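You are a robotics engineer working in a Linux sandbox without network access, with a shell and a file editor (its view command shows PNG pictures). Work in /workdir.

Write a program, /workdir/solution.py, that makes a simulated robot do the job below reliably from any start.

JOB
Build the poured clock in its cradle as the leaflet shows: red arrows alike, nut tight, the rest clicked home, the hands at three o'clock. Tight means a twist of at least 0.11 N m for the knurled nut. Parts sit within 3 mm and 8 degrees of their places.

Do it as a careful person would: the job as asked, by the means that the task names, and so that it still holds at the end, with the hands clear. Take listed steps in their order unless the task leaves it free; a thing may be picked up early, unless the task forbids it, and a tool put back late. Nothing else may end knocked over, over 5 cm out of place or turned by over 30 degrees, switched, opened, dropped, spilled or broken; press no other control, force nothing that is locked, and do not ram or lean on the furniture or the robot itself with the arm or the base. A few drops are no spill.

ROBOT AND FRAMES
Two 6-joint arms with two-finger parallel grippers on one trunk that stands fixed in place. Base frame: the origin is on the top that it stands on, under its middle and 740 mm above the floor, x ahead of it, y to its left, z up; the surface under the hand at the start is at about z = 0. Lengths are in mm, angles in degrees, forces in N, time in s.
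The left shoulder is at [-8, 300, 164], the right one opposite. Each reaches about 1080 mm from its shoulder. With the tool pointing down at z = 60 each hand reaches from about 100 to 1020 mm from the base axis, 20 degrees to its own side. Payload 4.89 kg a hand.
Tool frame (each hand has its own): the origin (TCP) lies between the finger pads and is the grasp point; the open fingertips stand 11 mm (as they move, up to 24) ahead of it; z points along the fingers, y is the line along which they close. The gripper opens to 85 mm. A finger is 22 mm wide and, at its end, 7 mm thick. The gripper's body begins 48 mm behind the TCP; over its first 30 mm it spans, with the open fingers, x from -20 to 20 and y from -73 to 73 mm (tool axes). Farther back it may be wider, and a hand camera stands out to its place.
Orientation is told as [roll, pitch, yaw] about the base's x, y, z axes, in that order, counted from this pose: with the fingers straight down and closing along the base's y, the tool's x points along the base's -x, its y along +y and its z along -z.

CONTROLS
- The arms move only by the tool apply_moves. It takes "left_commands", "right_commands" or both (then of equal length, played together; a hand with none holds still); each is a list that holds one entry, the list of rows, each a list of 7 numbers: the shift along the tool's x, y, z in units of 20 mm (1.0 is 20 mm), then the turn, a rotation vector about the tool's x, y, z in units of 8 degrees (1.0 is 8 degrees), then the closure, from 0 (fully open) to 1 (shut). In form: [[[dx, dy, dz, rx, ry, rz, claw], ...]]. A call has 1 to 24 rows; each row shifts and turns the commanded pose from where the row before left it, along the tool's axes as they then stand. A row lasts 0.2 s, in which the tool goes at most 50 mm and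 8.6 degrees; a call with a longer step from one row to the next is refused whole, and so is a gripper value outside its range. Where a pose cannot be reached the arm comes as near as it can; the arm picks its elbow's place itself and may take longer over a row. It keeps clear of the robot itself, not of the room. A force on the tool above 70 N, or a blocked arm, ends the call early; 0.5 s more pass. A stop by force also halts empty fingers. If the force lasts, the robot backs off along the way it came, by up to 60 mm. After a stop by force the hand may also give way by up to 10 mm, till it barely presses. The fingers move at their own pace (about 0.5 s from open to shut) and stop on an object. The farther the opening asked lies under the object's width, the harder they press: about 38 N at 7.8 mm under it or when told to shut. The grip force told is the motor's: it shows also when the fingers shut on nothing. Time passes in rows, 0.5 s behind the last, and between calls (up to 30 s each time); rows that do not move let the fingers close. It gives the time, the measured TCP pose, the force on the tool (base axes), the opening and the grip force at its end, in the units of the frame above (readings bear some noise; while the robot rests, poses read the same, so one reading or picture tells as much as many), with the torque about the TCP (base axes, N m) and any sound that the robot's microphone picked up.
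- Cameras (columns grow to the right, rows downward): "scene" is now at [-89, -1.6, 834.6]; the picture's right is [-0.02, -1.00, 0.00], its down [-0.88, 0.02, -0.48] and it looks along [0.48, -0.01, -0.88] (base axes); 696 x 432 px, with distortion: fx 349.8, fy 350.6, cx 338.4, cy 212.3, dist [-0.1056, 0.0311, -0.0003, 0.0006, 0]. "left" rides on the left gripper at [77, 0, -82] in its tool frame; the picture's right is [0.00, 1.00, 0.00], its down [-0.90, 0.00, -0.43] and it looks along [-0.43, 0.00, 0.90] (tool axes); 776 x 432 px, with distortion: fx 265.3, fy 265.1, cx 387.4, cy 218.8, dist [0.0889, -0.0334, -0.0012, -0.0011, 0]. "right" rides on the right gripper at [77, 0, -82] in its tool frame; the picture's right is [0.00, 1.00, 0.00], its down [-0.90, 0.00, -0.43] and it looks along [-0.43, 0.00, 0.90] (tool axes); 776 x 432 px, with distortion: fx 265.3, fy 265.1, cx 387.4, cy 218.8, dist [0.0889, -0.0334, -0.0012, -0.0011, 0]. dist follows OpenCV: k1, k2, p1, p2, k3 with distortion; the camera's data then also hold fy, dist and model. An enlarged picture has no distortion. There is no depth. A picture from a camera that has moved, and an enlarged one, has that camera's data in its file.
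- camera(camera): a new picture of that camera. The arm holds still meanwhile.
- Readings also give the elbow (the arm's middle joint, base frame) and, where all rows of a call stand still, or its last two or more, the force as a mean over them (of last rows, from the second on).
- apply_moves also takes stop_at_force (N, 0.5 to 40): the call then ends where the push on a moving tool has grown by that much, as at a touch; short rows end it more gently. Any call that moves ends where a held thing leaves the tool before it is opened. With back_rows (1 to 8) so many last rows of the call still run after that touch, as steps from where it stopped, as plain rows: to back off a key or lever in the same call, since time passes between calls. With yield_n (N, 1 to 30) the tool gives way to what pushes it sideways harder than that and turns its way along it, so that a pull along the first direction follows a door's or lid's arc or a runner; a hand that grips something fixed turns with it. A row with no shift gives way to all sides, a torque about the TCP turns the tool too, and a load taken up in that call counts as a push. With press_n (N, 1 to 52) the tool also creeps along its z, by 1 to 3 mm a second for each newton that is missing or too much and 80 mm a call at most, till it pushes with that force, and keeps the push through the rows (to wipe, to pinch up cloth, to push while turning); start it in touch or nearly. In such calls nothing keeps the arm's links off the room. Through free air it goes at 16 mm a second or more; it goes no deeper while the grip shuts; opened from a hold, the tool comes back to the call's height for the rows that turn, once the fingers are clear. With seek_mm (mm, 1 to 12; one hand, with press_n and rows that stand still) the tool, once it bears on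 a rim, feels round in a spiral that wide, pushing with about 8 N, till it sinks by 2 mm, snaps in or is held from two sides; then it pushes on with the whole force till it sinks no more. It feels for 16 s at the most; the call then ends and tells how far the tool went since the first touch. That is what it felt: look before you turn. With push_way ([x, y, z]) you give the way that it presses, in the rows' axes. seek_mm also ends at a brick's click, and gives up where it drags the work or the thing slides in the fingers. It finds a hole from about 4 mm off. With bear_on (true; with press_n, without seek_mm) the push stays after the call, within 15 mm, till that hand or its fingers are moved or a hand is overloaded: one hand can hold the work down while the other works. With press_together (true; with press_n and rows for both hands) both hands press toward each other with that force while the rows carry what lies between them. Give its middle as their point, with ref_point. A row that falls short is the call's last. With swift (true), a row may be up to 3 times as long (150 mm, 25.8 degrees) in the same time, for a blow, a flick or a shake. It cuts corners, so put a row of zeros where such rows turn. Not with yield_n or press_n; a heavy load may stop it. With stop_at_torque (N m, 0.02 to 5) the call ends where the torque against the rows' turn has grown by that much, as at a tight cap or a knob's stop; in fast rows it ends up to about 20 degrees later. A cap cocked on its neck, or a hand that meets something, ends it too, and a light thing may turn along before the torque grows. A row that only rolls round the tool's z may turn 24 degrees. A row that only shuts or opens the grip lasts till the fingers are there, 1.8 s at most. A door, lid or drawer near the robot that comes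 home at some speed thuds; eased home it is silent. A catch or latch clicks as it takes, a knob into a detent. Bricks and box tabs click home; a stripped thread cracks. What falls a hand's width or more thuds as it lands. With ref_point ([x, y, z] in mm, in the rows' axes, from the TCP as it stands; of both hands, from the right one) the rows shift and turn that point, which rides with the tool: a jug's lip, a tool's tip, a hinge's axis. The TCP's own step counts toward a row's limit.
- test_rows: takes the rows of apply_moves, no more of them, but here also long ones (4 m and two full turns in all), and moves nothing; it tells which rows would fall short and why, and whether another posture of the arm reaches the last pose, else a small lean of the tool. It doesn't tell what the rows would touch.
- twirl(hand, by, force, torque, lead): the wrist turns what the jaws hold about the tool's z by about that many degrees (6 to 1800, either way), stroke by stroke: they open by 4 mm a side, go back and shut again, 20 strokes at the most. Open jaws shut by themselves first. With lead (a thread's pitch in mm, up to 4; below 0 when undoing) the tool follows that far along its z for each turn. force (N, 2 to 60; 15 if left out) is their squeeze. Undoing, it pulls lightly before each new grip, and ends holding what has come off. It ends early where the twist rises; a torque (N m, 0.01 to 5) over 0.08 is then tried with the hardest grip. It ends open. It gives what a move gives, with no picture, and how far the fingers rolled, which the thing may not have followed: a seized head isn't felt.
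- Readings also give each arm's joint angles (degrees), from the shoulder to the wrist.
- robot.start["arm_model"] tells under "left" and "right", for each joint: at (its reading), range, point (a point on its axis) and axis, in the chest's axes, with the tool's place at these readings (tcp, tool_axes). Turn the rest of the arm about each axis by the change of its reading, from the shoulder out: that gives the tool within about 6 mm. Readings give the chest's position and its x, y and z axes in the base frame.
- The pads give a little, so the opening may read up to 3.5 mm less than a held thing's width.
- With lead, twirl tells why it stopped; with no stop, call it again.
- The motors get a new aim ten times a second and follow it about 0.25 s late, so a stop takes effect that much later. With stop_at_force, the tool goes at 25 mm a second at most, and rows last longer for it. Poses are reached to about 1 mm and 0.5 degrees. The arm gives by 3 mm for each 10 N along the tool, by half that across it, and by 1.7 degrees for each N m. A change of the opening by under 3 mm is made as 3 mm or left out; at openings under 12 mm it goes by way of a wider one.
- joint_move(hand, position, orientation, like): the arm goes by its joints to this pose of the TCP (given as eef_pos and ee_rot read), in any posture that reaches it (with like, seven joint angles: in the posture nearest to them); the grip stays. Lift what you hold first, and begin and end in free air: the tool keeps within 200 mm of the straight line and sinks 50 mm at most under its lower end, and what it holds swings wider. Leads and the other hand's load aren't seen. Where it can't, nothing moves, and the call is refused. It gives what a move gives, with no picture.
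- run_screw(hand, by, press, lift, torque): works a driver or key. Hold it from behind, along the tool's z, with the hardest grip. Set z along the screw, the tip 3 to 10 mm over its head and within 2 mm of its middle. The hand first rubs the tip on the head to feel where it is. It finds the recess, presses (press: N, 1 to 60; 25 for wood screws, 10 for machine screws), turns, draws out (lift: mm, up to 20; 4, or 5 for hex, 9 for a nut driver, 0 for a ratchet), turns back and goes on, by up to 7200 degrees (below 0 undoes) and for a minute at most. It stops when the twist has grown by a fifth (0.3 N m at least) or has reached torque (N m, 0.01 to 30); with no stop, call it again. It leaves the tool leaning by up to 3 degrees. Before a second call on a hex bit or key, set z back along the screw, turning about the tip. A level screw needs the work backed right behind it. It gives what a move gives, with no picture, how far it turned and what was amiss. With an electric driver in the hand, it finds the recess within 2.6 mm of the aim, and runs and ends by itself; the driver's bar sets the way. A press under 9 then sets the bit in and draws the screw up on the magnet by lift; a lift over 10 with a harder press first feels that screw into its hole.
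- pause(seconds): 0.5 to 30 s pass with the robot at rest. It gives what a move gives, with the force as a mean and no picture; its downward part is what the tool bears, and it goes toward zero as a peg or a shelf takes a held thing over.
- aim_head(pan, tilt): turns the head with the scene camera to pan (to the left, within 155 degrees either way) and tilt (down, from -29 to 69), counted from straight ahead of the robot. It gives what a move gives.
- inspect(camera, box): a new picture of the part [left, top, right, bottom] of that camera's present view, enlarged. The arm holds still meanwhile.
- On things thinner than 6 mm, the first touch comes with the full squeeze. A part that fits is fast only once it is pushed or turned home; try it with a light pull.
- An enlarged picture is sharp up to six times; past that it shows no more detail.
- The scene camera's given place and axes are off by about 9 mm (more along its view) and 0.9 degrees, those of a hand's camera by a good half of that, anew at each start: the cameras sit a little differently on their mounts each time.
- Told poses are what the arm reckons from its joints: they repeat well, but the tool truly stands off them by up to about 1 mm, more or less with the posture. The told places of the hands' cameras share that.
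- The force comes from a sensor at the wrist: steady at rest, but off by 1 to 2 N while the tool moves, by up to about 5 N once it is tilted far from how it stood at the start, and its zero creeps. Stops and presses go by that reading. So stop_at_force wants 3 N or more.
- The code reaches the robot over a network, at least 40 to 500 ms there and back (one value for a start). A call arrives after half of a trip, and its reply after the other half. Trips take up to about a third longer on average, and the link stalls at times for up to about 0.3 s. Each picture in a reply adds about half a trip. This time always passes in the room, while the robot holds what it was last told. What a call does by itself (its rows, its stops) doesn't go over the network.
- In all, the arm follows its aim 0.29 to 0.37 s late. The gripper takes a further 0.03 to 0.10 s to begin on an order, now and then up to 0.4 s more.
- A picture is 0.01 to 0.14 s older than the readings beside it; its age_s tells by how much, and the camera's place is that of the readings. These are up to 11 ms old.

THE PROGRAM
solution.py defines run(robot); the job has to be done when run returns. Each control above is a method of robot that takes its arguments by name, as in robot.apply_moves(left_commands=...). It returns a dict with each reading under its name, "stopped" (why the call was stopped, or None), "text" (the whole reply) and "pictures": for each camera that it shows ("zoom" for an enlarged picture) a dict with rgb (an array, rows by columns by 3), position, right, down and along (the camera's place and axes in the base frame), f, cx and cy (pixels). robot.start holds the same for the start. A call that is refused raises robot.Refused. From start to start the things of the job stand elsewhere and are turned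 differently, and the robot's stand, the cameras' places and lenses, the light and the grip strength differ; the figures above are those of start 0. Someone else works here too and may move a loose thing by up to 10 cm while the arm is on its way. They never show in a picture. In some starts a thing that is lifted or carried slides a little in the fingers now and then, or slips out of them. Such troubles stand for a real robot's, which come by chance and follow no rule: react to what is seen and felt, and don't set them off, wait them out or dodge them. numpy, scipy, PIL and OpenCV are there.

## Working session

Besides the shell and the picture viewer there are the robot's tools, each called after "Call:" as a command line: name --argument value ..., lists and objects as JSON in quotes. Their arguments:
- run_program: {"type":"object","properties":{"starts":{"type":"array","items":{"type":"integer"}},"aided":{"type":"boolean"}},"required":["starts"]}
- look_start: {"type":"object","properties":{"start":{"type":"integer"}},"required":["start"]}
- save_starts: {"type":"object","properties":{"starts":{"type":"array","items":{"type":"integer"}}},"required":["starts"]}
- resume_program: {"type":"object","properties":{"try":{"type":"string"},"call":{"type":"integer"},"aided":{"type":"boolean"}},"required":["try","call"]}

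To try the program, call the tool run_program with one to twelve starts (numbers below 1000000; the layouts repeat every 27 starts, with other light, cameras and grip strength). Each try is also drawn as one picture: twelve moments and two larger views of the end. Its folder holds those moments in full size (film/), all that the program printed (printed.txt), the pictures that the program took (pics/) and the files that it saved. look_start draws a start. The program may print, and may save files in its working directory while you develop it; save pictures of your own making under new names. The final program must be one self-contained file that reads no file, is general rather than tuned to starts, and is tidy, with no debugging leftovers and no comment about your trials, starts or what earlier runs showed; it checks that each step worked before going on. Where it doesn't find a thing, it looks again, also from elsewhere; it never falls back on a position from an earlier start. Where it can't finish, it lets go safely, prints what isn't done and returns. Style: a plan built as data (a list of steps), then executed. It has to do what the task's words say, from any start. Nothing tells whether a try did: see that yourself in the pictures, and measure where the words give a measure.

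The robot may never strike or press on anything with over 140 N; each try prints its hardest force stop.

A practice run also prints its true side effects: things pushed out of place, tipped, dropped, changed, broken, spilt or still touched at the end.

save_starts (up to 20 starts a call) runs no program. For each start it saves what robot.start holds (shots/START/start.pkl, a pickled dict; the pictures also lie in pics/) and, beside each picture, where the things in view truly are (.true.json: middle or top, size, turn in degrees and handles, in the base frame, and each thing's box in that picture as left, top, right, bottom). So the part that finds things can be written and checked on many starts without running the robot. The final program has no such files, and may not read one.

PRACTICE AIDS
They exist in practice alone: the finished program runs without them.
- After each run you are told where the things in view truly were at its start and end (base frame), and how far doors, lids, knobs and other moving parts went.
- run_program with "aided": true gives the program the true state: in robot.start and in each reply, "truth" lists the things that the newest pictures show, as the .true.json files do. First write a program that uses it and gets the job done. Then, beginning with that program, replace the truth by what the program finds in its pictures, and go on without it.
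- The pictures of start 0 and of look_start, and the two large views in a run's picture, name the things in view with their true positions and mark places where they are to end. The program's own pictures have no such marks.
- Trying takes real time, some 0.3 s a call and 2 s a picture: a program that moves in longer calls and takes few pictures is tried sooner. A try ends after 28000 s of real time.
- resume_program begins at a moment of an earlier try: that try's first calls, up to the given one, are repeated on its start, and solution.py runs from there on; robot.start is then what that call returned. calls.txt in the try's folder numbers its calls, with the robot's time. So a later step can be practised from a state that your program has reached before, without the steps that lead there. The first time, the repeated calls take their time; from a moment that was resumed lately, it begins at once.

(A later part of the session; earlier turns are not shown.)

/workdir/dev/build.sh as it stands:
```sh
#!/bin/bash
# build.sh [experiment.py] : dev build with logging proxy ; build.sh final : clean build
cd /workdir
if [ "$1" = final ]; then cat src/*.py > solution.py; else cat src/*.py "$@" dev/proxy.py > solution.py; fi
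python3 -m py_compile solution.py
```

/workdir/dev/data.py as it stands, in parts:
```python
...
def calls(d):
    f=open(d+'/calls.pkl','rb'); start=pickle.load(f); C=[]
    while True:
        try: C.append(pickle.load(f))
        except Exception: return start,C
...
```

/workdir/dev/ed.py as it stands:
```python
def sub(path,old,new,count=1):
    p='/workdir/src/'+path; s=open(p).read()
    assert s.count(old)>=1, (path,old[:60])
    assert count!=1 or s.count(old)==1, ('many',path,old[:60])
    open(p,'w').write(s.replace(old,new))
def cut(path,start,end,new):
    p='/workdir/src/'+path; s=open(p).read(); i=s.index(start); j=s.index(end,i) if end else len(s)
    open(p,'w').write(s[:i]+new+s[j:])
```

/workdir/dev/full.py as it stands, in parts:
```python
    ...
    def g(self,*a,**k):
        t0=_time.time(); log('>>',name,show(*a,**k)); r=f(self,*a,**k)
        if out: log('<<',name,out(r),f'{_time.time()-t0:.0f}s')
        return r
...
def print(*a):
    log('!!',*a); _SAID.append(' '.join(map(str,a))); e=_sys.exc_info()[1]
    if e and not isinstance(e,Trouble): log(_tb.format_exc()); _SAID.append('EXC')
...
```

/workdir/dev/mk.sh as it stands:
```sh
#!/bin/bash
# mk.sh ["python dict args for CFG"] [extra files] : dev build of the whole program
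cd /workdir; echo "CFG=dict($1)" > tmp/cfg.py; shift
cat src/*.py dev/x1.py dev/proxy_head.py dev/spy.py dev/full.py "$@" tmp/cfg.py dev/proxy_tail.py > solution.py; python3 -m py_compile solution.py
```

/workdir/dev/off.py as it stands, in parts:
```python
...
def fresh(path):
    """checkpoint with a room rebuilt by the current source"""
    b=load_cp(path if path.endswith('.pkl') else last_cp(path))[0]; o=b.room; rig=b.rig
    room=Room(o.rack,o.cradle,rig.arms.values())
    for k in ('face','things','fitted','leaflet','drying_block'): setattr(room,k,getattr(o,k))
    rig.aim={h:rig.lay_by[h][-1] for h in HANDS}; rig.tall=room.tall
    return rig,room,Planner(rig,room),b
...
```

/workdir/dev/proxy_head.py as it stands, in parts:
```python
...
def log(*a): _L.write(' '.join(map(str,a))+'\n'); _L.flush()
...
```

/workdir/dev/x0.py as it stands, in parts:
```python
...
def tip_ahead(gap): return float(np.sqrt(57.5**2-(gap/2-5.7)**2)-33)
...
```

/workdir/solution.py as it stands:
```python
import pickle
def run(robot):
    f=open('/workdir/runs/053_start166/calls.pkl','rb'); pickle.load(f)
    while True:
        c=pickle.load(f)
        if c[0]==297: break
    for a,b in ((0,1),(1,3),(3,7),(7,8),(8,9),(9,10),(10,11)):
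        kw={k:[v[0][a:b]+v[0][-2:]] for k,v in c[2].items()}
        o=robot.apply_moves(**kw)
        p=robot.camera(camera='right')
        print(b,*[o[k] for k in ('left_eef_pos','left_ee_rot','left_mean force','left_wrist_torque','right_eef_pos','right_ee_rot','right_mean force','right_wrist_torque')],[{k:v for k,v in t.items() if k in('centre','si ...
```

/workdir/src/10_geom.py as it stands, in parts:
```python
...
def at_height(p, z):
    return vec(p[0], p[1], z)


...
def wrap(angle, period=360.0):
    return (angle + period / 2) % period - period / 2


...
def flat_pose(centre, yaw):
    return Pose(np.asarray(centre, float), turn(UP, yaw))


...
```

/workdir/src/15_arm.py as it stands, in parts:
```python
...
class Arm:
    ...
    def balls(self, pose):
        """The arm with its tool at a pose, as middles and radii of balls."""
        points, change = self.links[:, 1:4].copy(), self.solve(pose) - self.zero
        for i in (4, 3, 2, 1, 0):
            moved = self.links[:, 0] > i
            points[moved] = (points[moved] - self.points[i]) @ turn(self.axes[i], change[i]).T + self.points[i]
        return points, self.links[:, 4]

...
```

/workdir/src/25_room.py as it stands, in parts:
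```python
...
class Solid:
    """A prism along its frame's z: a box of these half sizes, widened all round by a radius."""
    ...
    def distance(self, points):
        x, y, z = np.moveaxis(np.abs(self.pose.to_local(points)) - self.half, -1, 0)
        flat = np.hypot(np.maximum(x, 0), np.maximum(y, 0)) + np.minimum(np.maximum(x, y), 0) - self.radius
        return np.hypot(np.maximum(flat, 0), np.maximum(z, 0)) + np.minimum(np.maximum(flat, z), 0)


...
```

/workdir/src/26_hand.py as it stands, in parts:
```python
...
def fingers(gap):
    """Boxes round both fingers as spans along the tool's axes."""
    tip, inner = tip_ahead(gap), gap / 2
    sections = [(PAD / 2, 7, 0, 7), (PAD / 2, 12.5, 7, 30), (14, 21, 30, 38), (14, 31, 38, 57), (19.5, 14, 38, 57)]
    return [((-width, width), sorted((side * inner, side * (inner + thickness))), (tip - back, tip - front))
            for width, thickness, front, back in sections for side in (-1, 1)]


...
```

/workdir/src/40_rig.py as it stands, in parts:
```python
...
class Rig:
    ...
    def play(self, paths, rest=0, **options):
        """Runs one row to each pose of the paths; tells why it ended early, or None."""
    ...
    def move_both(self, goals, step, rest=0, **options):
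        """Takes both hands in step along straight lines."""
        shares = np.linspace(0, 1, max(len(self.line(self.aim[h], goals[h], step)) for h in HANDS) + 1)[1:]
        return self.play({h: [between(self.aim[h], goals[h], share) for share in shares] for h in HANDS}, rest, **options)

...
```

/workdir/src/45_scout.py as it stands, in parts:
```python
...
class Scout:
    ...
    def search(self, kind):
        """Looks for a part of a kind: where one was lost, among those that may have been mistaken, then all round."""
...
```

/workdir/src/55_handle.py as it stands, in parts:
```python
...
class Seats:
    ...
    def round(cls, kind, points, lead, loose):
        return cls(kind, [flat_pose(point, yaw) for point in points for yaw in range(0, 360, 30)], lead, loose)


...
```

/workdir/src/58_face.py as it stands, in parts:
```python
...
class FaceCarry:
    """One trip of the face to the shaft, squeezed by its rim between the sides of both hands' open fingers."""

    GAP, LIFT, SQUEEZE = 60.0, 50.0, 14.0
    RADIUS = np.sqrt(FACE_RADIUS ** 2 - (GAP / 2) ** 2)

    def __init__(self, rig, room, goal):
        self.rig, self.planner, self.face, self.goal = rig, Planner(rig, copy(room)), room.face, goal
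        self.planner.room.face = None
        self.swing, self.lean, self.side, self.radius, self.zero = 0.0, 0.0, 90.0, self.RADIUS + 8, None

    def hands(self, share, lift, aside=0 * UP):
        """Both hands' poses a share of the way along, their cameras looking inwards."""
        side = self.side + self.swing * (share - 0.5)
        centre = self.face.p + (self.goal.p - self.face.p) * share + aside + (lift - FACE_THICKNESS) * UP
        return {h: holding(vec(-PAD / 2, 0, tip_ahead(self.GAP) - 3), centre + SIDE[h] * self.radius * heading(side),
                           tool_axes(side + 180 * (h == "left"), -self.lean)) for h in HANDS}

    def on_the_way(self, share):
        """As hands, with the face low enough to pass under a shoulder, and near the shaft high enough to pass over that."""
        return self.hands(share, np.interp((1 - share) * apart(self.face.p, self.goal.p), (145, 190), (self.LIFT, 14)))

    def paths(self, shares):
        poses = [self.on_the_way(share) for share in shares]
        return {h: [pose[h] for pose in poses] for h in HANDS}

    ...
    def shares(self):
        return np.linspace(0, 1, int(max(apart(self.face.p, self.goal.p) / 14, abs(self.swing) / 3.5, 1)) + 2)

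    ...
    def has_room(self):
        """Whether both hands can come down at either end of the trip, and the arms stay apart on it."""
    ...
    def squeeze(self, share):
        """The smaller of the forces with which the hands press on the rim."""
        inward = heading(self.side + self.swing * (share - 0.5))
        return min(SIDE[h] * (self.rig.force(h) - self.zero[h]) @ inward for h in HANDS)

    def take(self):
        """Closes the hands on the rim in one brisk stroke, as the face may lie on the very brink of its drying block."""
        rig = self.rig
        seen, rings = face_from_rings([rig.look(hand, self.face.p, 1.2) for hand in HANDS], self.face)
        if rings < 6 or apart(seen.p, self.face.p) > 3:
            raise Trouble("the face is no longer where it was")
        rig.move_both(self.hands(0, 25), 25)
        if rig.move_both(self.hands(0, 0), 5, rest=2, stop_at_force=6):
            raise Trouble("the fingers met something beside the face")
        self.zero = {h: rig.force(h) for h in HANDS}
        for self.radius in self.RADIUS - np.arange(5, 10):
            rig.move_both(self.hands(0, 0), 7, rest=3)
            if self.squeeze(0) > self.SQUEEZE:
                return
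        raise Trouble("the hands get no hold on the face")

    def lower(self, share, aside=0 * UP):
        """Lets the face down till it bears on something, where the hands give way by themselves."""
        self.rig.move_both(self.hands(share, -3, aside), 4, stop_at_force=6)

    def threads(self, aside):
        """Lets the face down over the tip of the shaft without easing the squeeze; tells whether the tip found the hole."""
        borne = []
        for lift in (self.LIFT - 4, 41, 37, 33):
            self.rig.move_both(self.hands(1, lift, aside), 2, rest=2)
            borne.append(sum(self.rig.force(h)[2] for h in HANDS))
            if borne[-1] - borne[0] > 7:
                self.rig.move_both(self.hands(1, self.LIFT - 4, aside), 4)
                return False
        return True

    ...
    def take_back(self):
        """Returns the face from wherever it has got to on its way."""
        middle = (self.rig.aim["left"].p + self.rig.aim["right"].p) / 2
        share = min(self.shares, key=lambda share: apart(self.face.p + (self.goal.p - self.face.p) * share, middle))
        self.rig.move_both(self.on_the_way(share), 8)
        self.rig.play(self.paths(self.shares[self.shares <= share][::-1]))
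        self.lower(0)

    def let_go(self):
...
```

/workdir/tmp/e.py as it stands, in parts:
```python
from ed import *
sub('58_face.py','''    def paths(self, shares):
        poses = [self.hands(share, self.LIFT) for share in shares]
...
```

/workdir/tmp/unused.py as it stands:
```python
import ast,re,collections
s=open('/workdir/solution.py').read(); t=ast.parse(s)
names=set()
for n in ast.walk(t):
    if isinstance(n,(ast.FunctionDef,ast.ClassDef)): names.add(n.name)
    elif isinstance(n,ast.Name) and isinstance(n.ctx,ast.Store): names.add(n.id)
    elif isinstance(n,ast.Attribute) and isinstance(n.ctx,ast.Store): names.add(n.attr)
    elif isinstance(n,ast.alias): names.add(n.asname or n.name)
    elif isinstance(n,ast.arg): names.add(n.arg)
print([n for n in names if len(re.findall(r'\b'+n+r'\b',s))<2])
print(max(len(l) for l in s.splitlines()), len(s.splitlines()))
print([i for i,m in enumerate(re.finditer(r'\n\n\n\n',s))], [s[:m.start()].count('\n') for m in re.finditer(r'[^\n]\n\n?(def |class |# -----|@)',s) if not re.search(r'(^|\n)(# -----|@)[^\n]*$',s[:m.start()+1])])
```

```bash
cd /workdir && cp src/58_face.py tmp/58_face_old.py && cat > tmp/e4.py <<'EOF'
from ed import *
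sub('58_face.py','''    """One trip of the face to the shaft, squeezed by its rim between the sides of both hands' open fingers."""

    GAP, LIFT, SQUEEZE = 60.0, 50.0, 14.0
''','''    """One trip of the face to the shaft, squeezed by its rim between the sides of both hands' open fingers.

    The fingertips reach DEPTH below the face, so that it can slide a good way on them without falling.
    """

    GAP, DEPTH, LIFT, SQUEEZE = 60.0, 15.0, 62.0, 14.0
''')
sub('58_face.py','tip_ahead(self.GAP) - 3)','tip_ahead(self.GAP) - self.DEPTH)')
sub('58_face.py','(self.LIFT, 14)))','(self.LIFT, self.DEPTH + 7)))')
sub('58_face.py','for lift in (self.LIFT - 4, 41, 37, 33):','for lift in (self.LIFT - 4, 50, 45, 41, 37, 33):')
sub('58_face.py','''        """Returns the face from wherever it has got to on its way."""
''','''        """Returns the face from wherever it has got to on its way, if it is still between the hands."""
''')
sub('58_face.py','''        self.rig.move_both(self.on_the_way(share), 8)
        self.rig.play(self.paths(self.shares[self.shares <= share][::-1]))
        self.lower(0)
''','''        if self.squeeze(share) > 2:
            self.rig.move_both(self.on_the_way(share), 8)
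            self.rig.play(self.paths(self.shares[self.shares <= share][::-1]))
            self.lower(0)
''')
EOF
dev/py ../tmp/e4.py; cat > tmp/f1.py <<'EOF'
from off import *
seen=set()
for d in sorted(glob.glob('/workdir/runs/05[13]_*')+glob.glob('/workdir/runs/048_*')):
    s=int(d.split('start')[1])
    if s%27 in seen: continue
    seen.add(s%27)
    n=re.search(r'STEP 3 (\d+)',open(d+'/log.txt').read())[1]
    rig,room,pl,b=fresh(f'{d}/cp_{n}.pkl')
    fc=FaceCarry(rig,room,flat_pose(at_height(room.cradle.p,FACE_TOP),room.cradle.yaw+2))
    wanted=np.clip(wrap(fc.goal.yaw - fc.face.yaw), -90, 90)
    for fc.swing, fc.lean, fc.side in product(wanted * vec(1, 0.6, 0.3, 0), (0, 9), sorted(range(20, 161, 10), key=lambda side: abs(side - 90))):
        if fc.has_room(): break
    else: print(s,'none'); continue
    fc.radius=fc.RADIUS; g=[]
    for sh in fc.shares:
        H=fc.on_the_way(sh); c=(H['left'].p+H['right'].p)/2; c[2]+=fc.DEPTH-tip_ahead(60)+9
        disc=Solid.rod(flat_pose(c,0),0,0,100,-9,0)
        g.append(min((disc.distance(p)-r).min() for h in HANDS for p,r in [rig.arms[h].balls(H[h])]))
    print(s%27,fc.face.p[:2].round(),round(fc.swing/wanted,1),fc.lean,fc.side,round(min(g)),end=' | ')
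EOF
timeout 500 dev/py ../tmp/f1.py; dev/mk.sh "resume='/workdir/runs/053_start166/cp_274.pkl',stop=4"
```

```text
24 [400. 266.] 1.0 0 90 97 | 25 [315. 336.] 1.0 0 70 33 | 26 [381. 410.] 1.0 0 90 90 | 0 [344. 283.] 1.0 0 80 80 | 1 [425. 372.] 1.0 0 90 97 | 2 [315. 359.] 1.0 0 80 34 | 3 [384. 321.] 1.0 0 90 97 | 4 [345. 290.] 1.0 0 90 79 | 5 [321. 261.] 1.0 0 90 69 | 6 [360. 303.] 1.0 0 90 88 | 7 [408. 224.] 1.0 0 90 97 | 8 [380. 298.] 1.0 0 90 97 | 9 [395. 227.] 1.0 0 90 97 | 10 [429. 231.] 1.0 0 90 97 | 11 [381. 339.] 1.0 0 90 97 | 12 [357. 342.] 1.0 0 90 71 | 13 [379. 420.] 1.0 0 90 82 | 14 [350. 333.] 1.0 0 90 69 | 15 [299. 333.] 1.0 0 80 25 | 16 [416. 399.] 1.0 0 90 97 | 17 [306. 172.] 1.0 0 90 97 | 18 [441. 387.] 1.0 0 90 97 | 19 [349. 351.] 1.0 0 90 62 | 20 [321. 253.] 1.0 0 70 74 | 21 [327. 351.] 1.0 0 70 40 | 22 [396. 519.] 1.0 9 90 73 | 23 [381. 357.] 1.0 0 90 97 | 
```

Call:
resume_program --try "053_start166" --call 274

```text
start 166: the program ran to its end; ended at 620 s after 38 calls; force stops 0; side effects: none; picture: runs/057_start166/film.png
truly, at the start (base frame, mm): clock movement middle [82.0, 80.0, 28.0], turned 33.0 degrees; poured clock face middle [345.0, 291.0, 65.0], turned -64.0 degrees; dial washer middle [408.0, -221.0, 12.0], turned -93.0 degrees; knurled nut middle [461.0, -285.0, 4.0], turned 50.0 degrees; large hour marker middle [344.0, 124.0, 17.0], turned -63.0 degrees; large hour marker middle [216.0, -267.0, 8.0], turned -130.0 degrees; large hour marker middle [291.0, -279.0, 12.0], turned 176.0 degrees; large hour marker middle [565.0, -225.0, 8.0], turned 6.0 degrees; small hour marker middle [510.0, -5.0, 7.0], turned 102.0 degrees; small hour marker middle [294.0, 192.0, 7.0], turned -38.0 degrees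; small hour marker middle [252.0, -34.0, 7.0], turned -24.0 degrees; small hour marker middle [338.0, 197.0, 7.0], turned -132.0 degrees; small hour marker middle [386.0, -56.0, 7.0], turned 93.0 degrees; small hour marker middle [475.0, -23.0, 7.0], turned 129.0 degrees; small hour marker middle [476.0, -44.0, 7.0], turned 109.0 degrees; short hour hand middle [410.0, -130.0, 15.0], turned -90.0 degrees
truly, at the end (base frame, mm): clock movement middle [359.0, 60.0, 72.0], turned 90.0 degrees; poured clock face middle [359.0, 60.0, 65.0], turned -88.0 degrees; dial washer middle [408.0, -221.0, 12.0], turned -93.0 degrees; knurled nut middle [461.0, -285.0, 4.0], turned 50.0 degrees; large hour marker middle [180.0, 120.0, 8.0], turned -3.0 degrees; large hour marker middle [216.0, -267.0, 8.0], turned -130.0 degrees; large hour marker middle [291.0, -279.0, 12.0], turned 176.0 degrees; large hour marker middle [565.0, -225.0, 8.0], turned 6.0 degrees; small hour marker middle [510.0, -5.0, 7.0], turned 102.0 degrees; small hour marker middle [252.0, -34.0, 7.0], turned -24.0 degrees; small hour marker middle [338.0, 197.0, 7.0], turned -132.0 degrees; small hour marker middle [201.0, -83.0, 7.0], turned -89.0 degrees; small hour marker middle [475.0, -23.0, 7.0], turned 129.0 degrees; small hour marker middle [476.0, -44.0, 7.0], turned 109.0 degrees; short hour hand middle [410.0, -130.0, 15.0], turned -90.0 degrees; long minute hand middle [454.0, -161.0, 14.0], turned 177.0 degrees
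1  DONE
real 70 s
```

```bash
cd /workdir && cat > tmp/d3.py <<'EOF'
from data import *
d='/workdir/runs/'+sys.argv[1]
for c in calls(d)[1]:
    if c[1]=='apply_moves' and len([k for k in c[2] if 'commands' in k])==2:
        o=c[3]; print(c[0],o['left_eef_pos'][2],*[o.get(h+'_mean force',o[h+'_force']) for h in HANDS],*[o[h+'_wrist_torque'] for h in HANDS],bool(o['stopped']))
EOF
dev/py ../tmp/d3.py 057_start166
```

```text
293 89.3 [-0.5, 0.1, 0.0] [1.0, -0.1, 0.6] [-0.01, -0.07, 0.01] [0.03, 0.15, -0.04] False
294 64.4 [-0.84, 0.41, 0.22] [0.83, 0.03, 0.75] [-0.07, -0.16, 0.01] [0.05, 0.09, -0.03] False
295 64.3 [-3.42, 14.49, 0.89] [3.23, -14.74, 2.6] [-0.14, -0.05, -0.03] [0.15, 0.2, 0.1] False
296 85.5 [-2.9, 15.16, -1.32] [2.72, -14.99, -0.83] [0.03, -0.12, -0.08] [-0.01, 0.14, 0.23] False
297 125.3 [2.98, 16.1, -1.06] [-2.99, -15.44, -0.82] [-0.16, -0.04, -0.15] [-0.04, 0.05, 0.24] False
298 121.0 [3.3, 15.46, -0.76] [-3.04, -14.83, -1.08] [-0.02, -0.03, -0.03] [-0.02, 0.04, 0.21] False
299 112.5 [2.99, 14.76, -0.77] [-2.79, -14.76, -0.66] [0.0, -0.04, -0.12] [-0.03, 0.05, 0.19] False
300 108.3 [3.08, 13.96, -0.64] [-2.93, -13.52, -0.18] [-0.03, -0.01, -0.08] [-0.02, 0.0, 0.2] False
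301 103.8 [2.93, 15.26, -0.89] [-3.23, -15.12, -0.7] [0.01, -0.07, -0.1] [0.05, 0.02, 0.19] False
302 99.8 [3.6, 16.0, -0.93] [-3.8, -15.8, -0.36] [-0.05, -0.09, -0.01] [0.04, 0.04, 0.23] False
303 95.3 [3.45, 15.42, -0.85] [-3.21, -15.18, -0.91] [-0.02, -0.08, -0.01] [0.0, 0.14, 0.24] False
304 63.8 [2.9, 4.4, -1.7] [1.8, -5.6, -0.1] [0.57, -0.56, -0.3] [-0.5, -0.24, 0.18] True
305 63.7 [-0.7, 0.0, 0.0] [0.4, 0.5, -0.1] [0.01, -0.12, -0.01] [-0.06, 0.06, -0.04] False
306 144.1 [-1.02, 0.41, -0.34] [0.47, -0.17, 0.26] [-0.03, -0.09, -0.01] [-0.03, 0.11, -0.04] False
```

```bash
cd /workdir && sed -i 's/GAP, DEPTH, LIFT, SQUEEZE = 60.0, 15.0, 62.0, 14.0/GAP, DEPTH, LIFT, SQUEEZE = 60.0, 15.0, 62.0, 16.0/; s/self.RADIUS - np.arange(5, 10)/self.RADIUS - np.arange(5, 11)/' src/58_face.py
dev/build.sh final; python3 tmp/unused.py; python3 -m pyflakes solution.py 2>&1 | head; wc solution.py; head -32 solution.py; cp solution.py tmp/final_v1.py
```

```text
[]
147 2861
[] []
python3.13: No module named pyflakes
  2861  16958 141526 solution.py
"""Builds the poured clock in its cradle with two arms and their hand cameras.

Lengths are in mm, angles in degrees, forces in N; positions are in the base frame unless told otherwise.
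"""
import heapq
import re
from contextlib import suppress
from copy import copy
from dataclasses import dataclass, replace
from functools import lru_cache
from itertools import count as counter, islice, product

import cv2
import numpy as np
from scipy.optimize import least_squares
from scipy.spatial.distance import cdist
from scipy.spatial.transform import Rotation

HANDS = ("left", "right")
OTHER = {"left": "right", "right": "left"}
SIDE = {"left": 1.0, "right": -1.0}
UP = np.array([0.0, 0.0, 1.0])


class Trouble(Exception):
    """Something did not work; the step may be tried again."""


class Lost(Trouble):
    """A part has left the fingers."""
```

Call:
run_program --starts '[168,169,170,171,172,173,174,175,176,177,178,179]'

```text
start 168: the program ran to its end; ended at 2595 s after 1279 calls; force stops 0; side effects: none; picture: runs/058_start168/film.png
truly, at the start (base frame, mm): clock movement middle [150.0, 291.0, 28.0], turned 39.0 degrees; poured clock face middle [360.0, 304.0, 65.0], turned -34.0 degrees; dial washer middle [359.0, -200.0, 10.0], turned -90.0 degrees; knurled nut middle [410.0, -312.0, 4.0], turned 135.0 degrees; large hour marker middle [30.0, -118.0, 8.0], turned -92.0 degrees; large hour marker middle [168.0, 108.0, 8.0], turned 71.0 degrees; large hour marker middle [240.0, -56.0, 8.0], turned 145.0 degrees; small hour marker middle [159.0, -30.0, 7.0], turned 20.0 degrees; small hour marker middle [141.0, 195.0, 7.0], turned -141.0 degrees; small hour marker middle [400.0, -43.0, 7.0], turned 134.0 degrees; small hour marker middle [-3.0, -191.0, 7.0], turned -79.0 degrees; small hour marker middle [275.0, -329.0, 6.0], turned 79.0 degrees; small hour marker middle [440.0, -53.0, 7.0], turned 11.0 degrees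; small hour marker middle [216.0, -30.0, 7.0], turned 16.0 degrees; small hour marker middle [530.0, -171.0, 7.0], turned 48.0 degrees; short hour hand middle [360.0, -130.0, 15.0], turned -90.0 degrees
truly, at the end (base frame, mm): poured clock face middle [309.0, 61.0, 64.0], turned -94.0 degrees; dial washer middle [309.0, 61.0, 70.0], turned -18.0 degrees; knurled nut middle [309.0, 61.0, 76.0], turned 128.0 degrees; large hour marker middle [315.0, 140.0, 70.0], turned -88.0 degrees; large hour marker middle [304.0, -19.0, 70.0], turned 72.0 degrees; large hour marker middle [389.0, 55.0, 70.0], turned -4.0 degrees; large hour marker middle [230.0, 66.0, 70.0], turned 9.0 degrees; small hour marker middle [376.0, 16.0, 70.0], turned -91.0 degrees; small hour marker middle [265.0, -6.0, 70.0], turned -93.0 degrees; small hour marker middle [274.0, 132.0, 70.0], turned -110.0 degrees; small hour marker middle [381.0, 96.0, 70.0], turned 111.0 degrees; small hour marker middle [243.0, 105.0, 70.0], turned -79.0 degrees; small hour marker middle [345.0, -11.0, 70.0], turned -89.0 degrees; small hour marker middle [238.0, 25.0, 70.0], turned -103.0 degrees; small hour marker middle [354.0, 127.0, 70.0], turned 117.0 degrees; short hour hand middle [308.0, 45.0, 85.0], turned -94.0 degrees
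The clock is built.

start 169: the program ran to its end; ended at 2672 s after 1186 calls; force stops 0; side effects: none; picture: runs/058_start169/film.png
truly, at the start (base frame, mm): clock movement middle [127.0, 189.0, 28.0], turned -58.0 degrees; poured clock face middle [408.0, 224.0, 65.0], turned -63.0 degrees; dial washer middle [426.0, -266.0, 12.0], turned -98.0 degrees; knurled nut middle [85.0, -190.0, 4.0], turned 141.0 degrees; large hour marker middle [425.0, -21.0, 17.0], turned 158.0 degrees; large hour marker middle [366.0, -325.0, 8.0], turned 119.0 degrees; large hour marker middle [123.0, -68.0, 8.0], turned -138.0 degrees; small hour marker middle [409.0, 126.0, 7.0], turned 125.0 degrees; small hour marker middle [179.0, -261.0, 7.0], turned -34.0 degrees; small hour marker middle [515.0, -225.0, 7.0], turned -79.0 degrees; small hour marker middle [503.0, 13.0, 7.0], turned 28.0 degrees; small hour marker middle [189.0, 31.0, 7.0], turned 27.0 degrees; small hour marker middle [132.0, -6.0, 7.0], turned -127.0 degrees; small hour marker middle [322.0, -351.0, 7.0], turned 72.0 degrees; small hour marker middle [176.0, -225.0, 7.0], turned -45.0 degrees; short hour hand middle [410.0, -180.0, 15.0], turned -90.0 degrees
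truly, at the end (base frame, mm): poured clock face middle [359.0, 10.0, 64.0], turned -89.0 degrees; dial washer middle [359.0, 10.0, 70.0], turned -63.0 degrees; large hour marker middle [279.0, 8.0, 70.0], turned -167.0 degrees; large hour marker middle [439.0, 13.0, 70.0], turned 147.0 degrees; large hour marker middle [361.0, -69.0, 70.0], turned 114.0 degrees; large hour marker middle [357.0, 90.0, 70.0], turned -154.0 degrees; small hour marker middle [289.0, 49.0, 70.0], turned 71.0 degrees; small hour marker middle [401.0, -58.0, 70.0], turned -79.0 degrees; small hour marker middle [397.0, 81.0, 70.0], turned 85.0 degrees; small hour marker middle [291.0, -31.0, 70.0], turned -100.0 degrees; short hour hand middle [360.0, -5.0, 85.0], turned -88.0 degrees; long minute hand middle [385.0, 11.0, 92.0], turned -89.0 degrees; centre cap middle [359.0, 11.0, 101.0], turned 127.0 degrees
screw the nut tight: the fingers did not get hold of the nut
click large marker 1 of 4 home: a part slipped out of the fingers
The clock is built.

start 170: the program ran to its end; ended at 2387 s after 1142 calls; force stops 0; side effects: none; picture: runs/058_start170/film.png
truly, at the start (base frame, mm): clock movement middle [202.0, 54.0, 28.0], turned 106.0 degrees; poured clock face middle [380.0, 299.0, 65.0], turned -31.0 degrees; dial washer middle [428.0, -167.0, 12.0], turned -92.0 degrees; knurled nut middle [410.0, -228.0, 4.0], turned -39.0 degrees; large hour marker middle [474.0, 11.0, 8.0], turned -73.0 degrees; large hour marker middle [161.0, -120.0, 8.0], turned 51.0 degrees; large hour marker middle [360.0, -243.0, 8.0], turned 141.0 degrees; large hour marker middle [467.0, -175.0, 12.0], turned -110.0 degrees; small hour marker middle [537.0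, -251.0, 7.0], turned -162.0 degrees; small hour marker middle [252.0, 236.0, 7.0], turned 128.0 degrees; small hour marker middle [147.0, -310.0, 7.0], turned 60.0 degrees; small hour marker middle [475.0, 176.0, 7.0], turned -40.0 degrees; small hour marker middle [228.0, 191.0, 7.0], turned 82.0 degrees; small hour marker middle [352.0, -358.0, 7.0], turned -90.0 degrees; small hour marker middle [265.0, 6.0, 7.0], turned 62.0 degrees; small hour marker middle [221.0, -18.0, 7.0], turned 69.0 degrees
truly, at the end (base frame, mm): poured clock face middle [361.0, 109.0, 64.0], turned -88.0 degrees; dial washer middle [361.0, 110.0, 70.0], turned -88.0 degrees; knurled nut middle [361.0, 109.0, 76.0], turned -46.0 degrees; large hour marker middle [364.0, 29.0, 70.0], turned -61.0 degrees; large hour marker middle [358.0, 189.0, 70.0], turned 52.0 degrees; large hour marker middle [281.0, 106.0, 70.0], turned -22.0 degrees; large hour marker middle [441.0, 112.0, 70.0], turned -109.0 degrees; small hour marker middle [404.0, 41.0, 70.0], turned -79.0 degrees; small hour marker middle [324.0, 39.0, 70.0], turned -90.0 degrees; small hour marker middle [293.0, 67.0, 70.0], turned -101.0 degrees; small hour marker middle [290.0, 147.0, 70.0], turned 70.0 degrees; small hour marker middle [399.0, 180.0, 70.0], turned 97.0 degrees; small hour marker middle [429.0, 152.0, 70.0], turned -90.0 degrees; small hour marker middle [319.0, 177.0, 70.0], turned 85.0 degrees; small hour marker middle [432.0, 72.0, 70.0], turned -87.0 degrees; short hour hand middle [362.0, 93.0, 85.0], turned -85.0 degrees
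click large marker 1 of 4 home: the fingers did not get hold of the large marker
click large marker 4 of 4 home: a part slipped out of the fingers
The clock is built.

start 171: the program ran to its end; ended at 2612 s after 1179 calls; force stops 0; side effects: none; picture: runs/058_start171/film.png
truly, at the start (base frame, mm): clock movement middle [136.0, 210.0, 28.0], turned -15.0 degrees; poured clock face middle [395.0, 228.0, 65.0], turned -13.0 degrees; dial washer middle [431.0, -272.0, 10.0], turned -107.0 degrees; knurled nut middle [334.0, -448.0, 4.0], turned -160.0 degrees; large hour marker middle [339.0, -298.0, 7.0], turned -176.0 degrees; large hour marker middle [382.0, -360.0, 8.0], turned 44.0 degrees; large hour marker middle [252.0, 82.0, 8.0], turned -73.0 degrees; large hour marker middle [392.0, 70.0, 17.0], turned -117.0 degrees; small hour marker middle [540.0, -199.0, 7.0], turned -91.0 degrees; small hour marker middle [243.0, -70.0, 7.0], turned 68.0 degrees; small hour marker middle [487.0, -47.0, 7.0], turned -134.0 degrees; small hour marker middle [496.0, 129.0, 7.0], turned -3.0 degrees; small hour marker middle [502.0, 91.0, 7.0], turned 36.0 degrees; small hour marker middle [200.0, -90.0, 7.0], turned 98.0 degrees; small hour marker middle [482.0, -102.0, 7.0], turned -108.0 degrees; small hour marker middle [233.0, 141.0, 7.0], turned -96.0 degrees
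truly, at the end (base frame, mm): poured clock face middle [361.0, 10.0, 64.0], turned -92.0 degrees; dial washer middle [361.0, 10.0, 70.0], turned -59.0 degrees; knurled nut middle [361.0, 10.0, 76.0], turned -172.0 degrees; large hour marker middle [281.0, 13.0, 70.0], turned 92.0 degrees; large hour marker middle [363.0, 90.0, 70.0], turned 37.0 degrees; large hour marker middle [358.0, -70.0, 70.0], turned -68.0 degrees; large hour marker middle [440.0, 7.0, 70.0], turned -52.0 degrees; small hour marker middle [398.0, -61.0, 70.0], turned -92.0 degrees; small hour marker middle [318.0, -58.0, 70.0], turned -73.0 degrees; small hour marker middle [290.0, -27.0, 70.0], turned 71.0 degrees; small hour marker middle [323.0, 81.0, 70.0], turned 90.0 degrees; small hour marker middle [431.0, 48.0, 70.0], turned 88.0 degrees; small hour marker middle [428.0, -32.0, 70.0], turned -89.0 degrees; small hour marker middle [293.0, 53.0, 70.0], turned 107.0 degrees; small hour marker middle [403.0, 78.0, 70.0], turned 91.0 degrees; short hour hand middle [360.0, -6.0, 85.0], turned -92.0 degrees
The clock is built.

start 172: the program ran to its end; ended at 2540 s after 1186 calls; force stops 0; side effects: none; picture: runs/058_start172/film.png
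truly, at the start (base frame, mm): clock movement middle [248.0, 195.0, 28.0], turned 178.0 degrees; poured clock face middle [428.0, 232.0, 65.0], turned -25.0 degrees; dial washer middle [425.0, -263.0, 12.0], turned -84.0 degrees; knurled nut middle [269.0, -334.0, 8.0], turned -86.0 degrees; large hour marker middle [268.0, -93.0, 8.0], turned -141.0 degrees; large hour marker middle [274.0, -40.0, 17.0], turned -154.0 degrees; large hour marker middle [326.0, 66.0, 17.0], turned -124.0 degrees; small hour marker middle [509.0, 91.0, 7.0], turned -49.0 degrees; small hour marker middle [165.0, -194.0, 7.0], turned -4.0 degrees; small hour marker middle [420.0, -29.0, 16.0], turned -16.0 degrees; small hour marker middle [438.0, 10.0, 16.0], turned -113.0 degrees; small hour marker middle [186.0, -4.0, 7.0], turned 112.0 degrees; small hour marker middle [440.0, -432.0, 7.0], turned 47.0 degrees; small hour marker middle [530.0, -268.0, 7.0], turned -58.0 degrees; short hour hand middle [410.0, -180.0, 15.0], turned -90.0 degrees; long minute hand middle [460.0, -190.0, 15.0], turned 180.0 degrees
truly, at the end (base frame, mm): poured clock face middle [360.0, 9.0, 64.0], turned -90.0 degrees; dial washer middle [360.0, 9.0, 70.0], turned -105.0 degrees; large hour marker middle [360.0, 89.0, 70.0], turned -166.0 degrees; large hour marker middle [440.0, 9.0, 70.0], turned -135.0 degrees; large hour marker middle [280.0, 9.0, 70.0], turned -40.0 degrees; large hour marker middle [361.0, -71.0, 70.0], turned 153.0 degrees; small hour marker middle [400.0, 79.0, 70.0], turned 74.0 degrees; small hour marker middle [430.0, 49.0, 70.0], turned 83.0 degrees; small hour marker middle [291.0, -31.0, 70.0], turned -110.0 degrees; small hour marker middle [320.0, 78.0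, 70.0], turned 109.0 degrees; small hour marker middle [430.0, -31.0, 70.0], turned -92.0 degrees; small hour marker middle [291.0, 49.0, 70.0], turned 40.0 degrees; small hour marker middle [321.0, -60.0, 70.0], turned -85.0 degrees; small hour marker middle [401.0, -60.0, 70.0], turned -93.0 degrees; short hour hand middle [361.0, -7.0, 85.0], turned -89.0 degrees; long minute hand middle [386.0, 11.0, 92.0], turned -87.0 degrees
lay the movement in the nest: a part slipped out of the fingers
click small marker 8 of 8 home: a part slipped out of the fingers
The clock is built.

start 173: the program ran to its end; ended at 2967 s after 1188 calls; force stops 0; side effects: none; picture: runs/058_start173/film.png
truly, at the start (base frame, mm): clock movement middle [180.0, 348.0, 28.0], turned 155.0 degrees; poured clock face middle [381.0, 339.0, 65.0], turned -38.0 degrees; dial washer middle [433.0, -164.0, 10.0], turned -99.0 degrees; knurled nut middle [244.0, -126.0, 4.0], turned 18.0 degrees; large hour marker middle [387.0, -351.0, 8.0], turned -6.0 degrees; large hour marker middle [100.0, 122.0, 8.0], turned -71.0 degrees; large hour marker middle [253.0, 8.0, 8.0], turned -18.0 degrees; large hour marker middle [398.0, -237.0, 8.0], turned 51.0 degrees; small hour marker middle [190.0, 89.0, 7.0], turned 142.0 degrees; small hour marker middle [498.0, -85.0, 6.0], turned -24.0 degrees; small hour marker middle [361.0, 153.0, 16.0], turned -81.0 degrees; small hour marker middle [464.0, 196.0, 7.0], turned 177.0 degrees; small hour marker middle [92.0, -132.0, 7.0], turned -76.0 degrees; small hour marker middle [181.0, -43.0, 7.0], turned -158.0 degrees; small hour marker middle [402.0, -278.0, 7.0], turned 75.0 degrees; small hour marker middle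 [224.0, 75.0, 7.0], turned 83.0 degrees
truly, at the end (base frame, mm): poured clock face middle [360.0, 110.0, 64.0], turned -87.0 degrees; dial washer middle [360.0, 110.0, 70.0], turned -98.0 degrees; knurled nut middle [360.0, 111.0, 76.0], turned 10.0 degrees; large hour marker middle [280.0, 106.0, 70.0], turned -14.0 degrees; large hour marker middle [364.0, 30.0, 70.0], turned -60.0 degrees; large hour marker middle [440.0, 114.0, 70.0], turned -15.0 degrees; large hour marker middle [356.0, 190.0, 70.0], turned 41.0 degrees; small hour marker middle [397.0, 181.0, 70.0], turned 85.0 degrees; small hour marker middle [293.0, 67.0, 70.0], turned -73.0 degrees; small hour marker middle [427.0, 153.0, 70.0], turned 46.0 degrees; small hour marker middle [289.0, 147.0, 70.0], turned -63.0 degrees; small hour marker middle [403.0, 43.0, 70.0], turned -86.0 degrees; small hour marker middle [323.0, 39.0, 70.0], turned -86.0 degrees; small hour marker middle [431.0, 73.0, 70.0], turned -91.0 degrees; small hour marker middle [317.0, 177.0, 70.0], turned 64.0 degrees; short hour hand middle [360.0, 95.0, 85.0], turned -87.0 degrees
The clock is built.

start 174: the program ran to its end; ended at 2593 s after 1215 calls; force stops 0; side effects: none; picture: runs/058_start174/film.png
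truly, at the start (base frame, mm): clock movement middle [166.0, 155.0, 28.0], turned 100.0 degrees; poured clock face middle [358.0, 343.0, 65.0], turned -13.0 degrees; dial washer middle [354.0, -213.0, 14.0], turned -97.0 degrees; knurled nut middle [48.0, -185.0, 4.0], turned -168.0 degrees; large hour marker middle [303.0, 114.0, 17.0], turned 155.0 degrees; large hour marker middle [353.0, 104.0, 17.0], turned 135.0 degrees; large hour marker middle [378.0, 7.0, 17.0], turned -158.0 degrees; large hour marker middle [252.0, 94.0, 17.0], turned 43.0 degrees; small hour marker middle [413.0, -227.0, 11.0], turned -86.0 degrees; small hour marker middle [85.0, -69.0, 7.0], turned 0.0 degrees; small hour marker middle [328.0, -373.0, 7.0], turned -152.0 degrees; small hour marker middle [116.0, -244.0, 7.0], turned 167.0 degrees; small hour marker middle [475.0, -260.0, 7.0], turned -84.0 degrees; small hour marker middle [413.0, 148.0, 7.0], turned 131.0 degrees; small hour marker middle [130.0, 21.0, 7.0], turned 4.0 degrees; small hour marker middle [461.0, 24.0, 7.0], turned 161.0 degrees
truly, at the end (base frame, mm): poured clock face middle [310.0, 60.0, 64.0], turned -90.0 degrees; dial washer middle [310.0, 60.0, 70.0], turned -98.0 degrees; large hour marker middle [311.0, -20.0, 70.0], turned 70.0 degrees; large hour marker middle [230.0, 60.0, 70.0], turned 111.0 degrees; large hour marker middle [390.0, 61.0, 70.0], turned 166.0 degrees; large hour marker middle [310.0, 140.0, 70.0], turned 46.0 degrees; small hour marker middle [351.0, -9.0, 70.0], turned -90.0 degrees; small hour marker middle [242.0, 20.0, 70.0], turned -79.0 degrees; small hour marker middle [271.0, -9.0, 70.0], turned -92.0 degrees; small hour marker middle [241.0, 100.0, 70.0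], turned -109.0 degrees; small hour marker middle [380.0, 21.0, 70.0], turned -86.0 degrees; small hour marker middle [270.0, 129.0, 70.0], turned 110.0 degrees; small hour marker middle [350.0, 130.0, 70.0], turned 86.0 degrees; small hour marker middle [379.0, 101.0, 70.0], turned 90.0 degrees; short hour hand middle [311.0, 45.0, 85.0], turned -90.0 degrees; long minute hand middle [337.0, 60.0, 92.0], turned -90.0 degrees
The clock is built.

start 175: the program ran to its end; ended at 3126 s after 1332 calls; force stops 0; side effects: none; picture: runs/058_start175/film.png
truly, at the start (base frame, mm): clock movement middle [86.0, 214.0, 28.0], turned 143.0 degrees; poured clock face middle [379.0, 421.0, 65.0], turned -60.0 degrees; dial washer middle [382.0, -163.0, 10.0], turned -88.0 degrees; large hour marker middle [201.0, -377.0, 8.0], turned 89.0 degrees; large hour marker middle [248.0, 111.0, 17.0], turned -70.0 degrees; large hour marker middle [118.0, 60.0, 8.0], turned -106.0 degrees; large hour marker middle [216.0, 14.0, 8.0], turned 142.0 degrees; small hour marker middle [332.0, -237.0, 7.0], turned 2.0 degrees; small hour marker middle [464.0, -22.0, 7.0], turned -129.0 degrees; small hour marker middle [333.0, 160.0, 16.0], turned -134.0 degrees; small hour marker middle [162.0, -76.0, 7.0], turned -146.0 degrees; small hour marker middle [451.0, -156.0, 7.0], turned 168.0 degrees; small hour marker middle [469.0, -287.0, 7.0], turned -111.0 degrees; small hour marker middle [314.0, -272.0, 7.0], turned -105.0 degrees; short hour hand middle [362.0, -97.0, 15.0], turned -85.0 degrees; long minute hand middle [401.0, -90.0, 15.0], turned 179.0 degrees
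truly, at the end (base frame, mm): poured clock face middle [310.0, 110.0, 64.0], turned -92.0 degrees; dial washer middle [311.0, 110.0, 70.0], turned -88.0 degrees; large hour marker middle [314.0, 189.0, 70.0], turned -53.0 degrees; large hour marker middle [230.0, 113.0, 70.0], turned -51.0 degrees; large hour marker middle [307.0, 30.0, 70.0], turned -105.0 degrees; large hour marker middle [390.0, 106.0, 70.0], turned 116.0 degrees; small hour marker middle [273.0, 181.0, 70.0], turned -79.0 degrees; small hour marker middle [267.0, 42.0, 70.0], turned -88.0 degrees; small hour marker middle [381.0, 147.0, 70.0], turned 110.0 degrees; small hour marker middle [353.0, 177.0, 70.0], turned 136.0 degrees; small hour marker middle [239.0, 73.0, 70.0], turned -87.0 degrees; small hour marker middle [243.0, 153.0, 70.0], turned -109.0 degrees; small hour marker middle [347.0, 39.0, 70.0], turned -79.0 degrees; short hour hand middle [310.0, 94.0, 85.0], turned -93.0 degrees; long minute hand middle [337.0, 110.0, 92.0], turned -91.0 degrees; centre cap middle [311.0, 110.0, 101.0], turned 68.0 degrees
click small marker 4 of 8 home: the fingers did not get hold of the small marker
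click small marker 6 of 8 home: the fingers did not get hold of the small marker
click small marker 8 of 8 home: the fingers did not get hold of the small marker
The clock is built.

start 176: the program ran to its end; ended at 2695 s after 1174 calls; force stops 0; side effects: none; picture: runs/058_start176/film.png
truly, at the start (base frame, mm): clock movement middle [226.0, 23.0, 28.0], turned -124.0 degrees; poured clock face middle [351.0, 333.0, 65.0], turned -56.0 degrees; dial washer middle [417.0, -162.0, 14.0], turned -74.0 degrees; knurled nut middle [314.0, -260.0, 8.0], turned 24.0 degrees; large hour marker middle [424.0, -19.0, 8.0], turned 63.0 degrees; large hour marker middle [419.0, -245.0, 8.0], turned -28.0 degrees; large hour marker middle [118.0, -129.0, 8.0], turned 69.0 degrees; large hour marker middle [193.0, -48.0, 8.0], turned 73.0 degrees; small hour marker middle [486.0, 162.0, 7.0], turned 162.0 degrees; small hour marker middle [362.0, -269.0, 7.0], turned -50.0 degrees; small hour marker middle [468.0, -176.0, 11.0], turned 111.0 degrees; small hour marker middle [148.0, -310.0, 7.0], turned -132.0 degrees; small hour marker middle [190.0, -140.0, 7.0], turned -121.0 degrees; small hour marker middle [113.0, -65.0, 7.0], turned 129.0 degrees; small hour marker middle [429.0, 44.0, 16.0], turned 38.0 degrees; small hour marker middle [488.0, 248.0, 7.0], turned -122.0 degrees
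truly, at the end (base frame, mm): clock movement middle [360.0, 109.0, 72.0], turned -90.0 degrees; poured clock face middle [361.0, 109.0, 64.0], turned -90.0 degrees; dial washer middle [360.0, 110.0, 70.0], turned -22.0 degrees; knurled nut middle [360.0, 109.0, 76.0], turned 17.0 degrees; large hour marker middle [361.0, 29.0, 70.0], turned 92.0 degrees; large hour marker middle [441.0, 110.0, 70.0], turned -34.0 degrees; large hour marker middle [281.0, 109.0, 70.0], turned 69.0 degrees; large hour marker middle [360.0, 189.0, 70.0], turned 77.0 degrees; small hour marker middle [292.0, 69.0, 70.0], turned -80.0 degrees; small hour marker middle [401.0, 40.0, 70.0], turned -90.0 degrees; small hour marker middle [321.0, 40.0, 70.0], turned -78.0 degrees; small hour marker middle [320.0, 178.0, 70.0], turned 72.0 degrees; small hour marker middle [291.0, 149.0, 70.0], turned -103.0 degrees; small hour marker middle [430.0, 70.0, 70.0], turned -80.0 degrees; small hour marker middle [430.0, 150.0, 70.0], turned 71.0 degrees; small hour marker middle [400.0, 179.0, 70.0], turned 79.0 degrees
click small marker 3 of 8 home: a part slipped out of the fingers
click small marker 8 of 8 home: a part slipped out of the fingers
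The clock is built.

start 177: the program ran to its end; ended at 2496 s after 1170 calls; force stops 0; side effects: none; picture: runs/058_start177/film.png
truly, at the start (base frame, mm): clock movement middle [99.0, 118.0, 28.0], turned 110.0 degrees; poured clock face middle [299.0, 334.0, 65.0], turned -66.0 degrees; dial washer middle [362.0, -215.0, 14.0], turned -94.0 degrees; knurled nut middle [211.0, -290.0, 8.0], turned 74.0 degrees; large hour marker middle [75.0, -220.0, 8.0], turned 77.0 degrees; large hour marker middle [355.0, 37.0, 17.0], turned 75.0 degrees; large hour marker middle [452.0, -23.0, 8.0], turned 117.0 degrees; large hour marker middle [173.0, 0.0, 8.0], turned 154.0 degrees; small hour marker middle [285.0, 119.0, 16.0], turned 101.0 degrees; small hour marker middle [381.0, -284.0, 7.0], turned 66.0 degrees; small hour marker middle [502.0, -224.0, 7.0], turned -24.0 degrees; small hour marker middle [91.0, -106.0, 7.0], turned 40.0 degrees; small hour marker middle [206.0, -43.0, 7.0], turned -177.0 degrees; small hour marker middle [169.0, -68.0, 7.0], turned -167.0 degrees; small hour marker middle [189.0, 121.0, 7.0], turned -150.0 degrees; short hour hand middle [364.0, -131.0, 15.0], turned -88.0 degrees
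truly, at the end (base frame, mm): poured clock face middle [310.0, 59.0, 64.0], turned -89.0 degrees; dial washer middle [309.0, 59.0, 70.0], turned -88.0 degrees; large hour marker middle [390.0, 60.0, 70.0], turned 82.0 degrees; large hour marker middle [230.0, 58.0, 70.0], turned 89.0 degrees; large hour marker middle [309.0, 139.0, 70.0], turned 120.0 degrees; large hour marker middle [310.0, -21.0, 70.0], turned 150.0 degrees; small hour marker middle [349.0, 128.0, 70.0], turned 46.0 degrees; small hour marker middle [378.0, 100.0, 70.0], turned -87.0 degrees; small hour marker middle [350.0, -10.0, 70.0], turned -83.0 degrees; small hour marker middle [270.0, -11.0, 70.0], turned -83.0 degrees; small hour marker middle [240.0, 98.0, 70.0], turned -109.0 degrees; small hour marker middle [241.0, 18.0, 70.0], turned -101.0 degrees; small hour marker middle [379.0, 20.0, 70.0], turned -88.0 degrees; small hour marker middle [269.0, 128.0, 70.0], turned 71.0 degrees; short hour hand middle [310.0, 43.0, 85.0], turned -89.0 degrees; long minute hand middle [336.0, 59.0, 92.0], turned -90.0 degrees
The clock is built.

start 178: the program ran to its end; ended at 2731 s after 1303 calls; force stops 0; side effects: none; picture: runs/058_start178/film.png
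truly, at the start (base frame, mm): clock movement middle [199.0, 365.0, 28.0], turned -168.0 degrees; poured clock face middle [416.0, 399.0, 65.0], turned -34.0 degrees; dial washer middle [430.0, -69.0, 11.0], turned -100.0 degrees; knurled nut middle [466.0, -124.0, 4.0], turned -41.0 degrees; large hour marker middle [214.0, 137.0, 8.0], turned -161.0 degrees; large hour marker middle [105.0, -27.0, 8.0], turned -28.0 degrees; large hour marker middle [403.0, 88.0, 8.0], turned 99.0 degrees; large hour marker middle [434.0, 222.0, 17.0], turned -121.0 degrees; small hour marker middle [459.0, -272.0, 7.0], turned 24.0 degrees; small hour marker middle [381.0, 142.0, 16.0], turned 19.0 degrees; small hour marker middle [162.0, -15.0, 7.0], turned 173.0 degrees; small hour marker middle [301.0, 77.0, 6.0], turned -95.0 degrees; small hour marker middle [254.0, -250.0, 7.0], turned 164.0 degrees; small hour marker middle [120.0, 98.0, 7.0], turned -57.0 degrees; small hour marker middle [226.0, -43.0, 7.0], turned 61.0 degrees; short hour hand middle [410.0, 20.0, 15.0], turned -90.0 degrees
truly, at the end (base frame, mm): clock movement middle [361.0, 211.0, 72.0], turned 0.0 degrees; poured clock face middle [361.0, 211.0, 64.0], turned -90.0 degrees; dial washer middle [361.0, 211.0, 70.0], turned -99.0 degrees; knurled nut middle [361.0, 211.0, 76.0], turned -50.0 degrees; large hour marker middle [361.0, 131.0, 70.0], turned -158.0 degrees; large hour marker middle [361.0, 291.0, 70.0], turned -179.0 degrees; large hour marker middle [441.0, 210.0, 70.0], turned 153.0 degrees; large hour marker middle [281.0, 211.0, 70.0], turned -97.0 degrees; small hour marker middle [430.0, 170.0, 70.0], turned -80.0 degrees; small hour marker middle [321.0, 280.0, 70.0],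 turned 54.0 degrees; small hour marker middle [292.0, 251.0, 70.0], turned 79.0 degrees; small hour marker middle [292.0, 171.0, 70.0], turned -101.0 degrees; short hour hand middle [360.0, 195.0, 85.0], turned -91.0 degrees; long minute hand middle [387.0, 210.0, 92.0], turned -91.0 degrees; centre cap middle [361.0, 211.0, 101.0], turned -137.0 degrees
The clock is built.

start 179: the program ran to its end; ended at 2420 s after 1157 calls; force stops 0; side effects: none; picture: runs/058_start179/film.png
truly, at the start (base frame, mm): clock movement middle [152.0, -57.0, 28.0], turned 26.0 degrees; poured clock face middle [306.0, 172.0, 65.0], turned -52.0 degrees; dial washer middle [433.0, -316.0, 10.0], turned -102.0 degrees; knurled nut middle [210.0, -300.0, 4.0], turned 112.0 degrees; large hour marker middle [168.0, -325.0, 8.0], turned -71.0 degrees; large hour marker middle [484.0, -162.0, 8.0], turned -29.0 degrees; large hour marker middle [489.0, -81.0, 8.0], turned -166.0 degrees; large hour marker middle [374.0, -402.0, 8.0], turned 94.0 degrees; small hour marker middle [171.0, -130.0, 7.0], turned -39.0 degrees; small hour marker middle [214.0, -118.0, 7.0], turned 173.0 degrees; small hour marker middle [391.0, -490.0, 7.0], turned -47.0 degrees; small hour marker middle [302.0, -30.0, 16.0], turned -6.0 degrees; small hour marker middle [196.0, 117.0, 7.0], turned 107.0 degrees; small hour marker middle [422.0, -61.0, 16.0], turned 26.0 degrees; small hour marker middle [308.0, -375.0, 11.0], turned 141.0 degrees; small hour marker middle [313.0, -89.0, 16.0], turned -107.0 degrees
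truly, at the end (base frame, mm): clock movement middle [360.0, -41.0, 72.0], turned 180.0 degrees; poured clock face middle [360.0, -40.0, 64.0], turned -91.0 degrees; dial washer middle [360.0, -40.0, 70.0], turned -100.0 degrees; knurled nut middle [360.0, -41.0, 76.0], turned 89.0 degrees; large hour marker middle [359.0, -120.0, 70.0], turned -134.0 degrees; large hour marker middle [280.0, -39.0, 70.0], turned -24.0 degrees; large hour marker middle [440.0, -41.0, 70.0], turned -154.0 degrees; large hour marker middle [361.0, 40.0, 70.0], turned 85.0 degrees; small hour marker middle [319.0, -109.0, 70.0], turned -46.0 degrees; small hour marker middle [399.0, -110.0, 70.0], turned -102.0 degrees; small hour marker middle [428.0, -81.0, 70.0], turned -92.0 degrees; small hour marker middle [291.0, 1.0, 70.0], turned 71.0 degrees; small hour marker middle [401.0, 28.0, 70.0], turned 117.0 degrees; small hour marker middle [430.0, -1.0, 70.0], turned 75.0 degrees; small hour marker middle [290.0, -79.0, 70.0], turned 119.0 degrees; small hour marker middle [321.0, 29.0, 70.0], turned 59.0 degrees
click small marker 3 of 8 home: a part slipped out of the fingers
The clock is built.
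```

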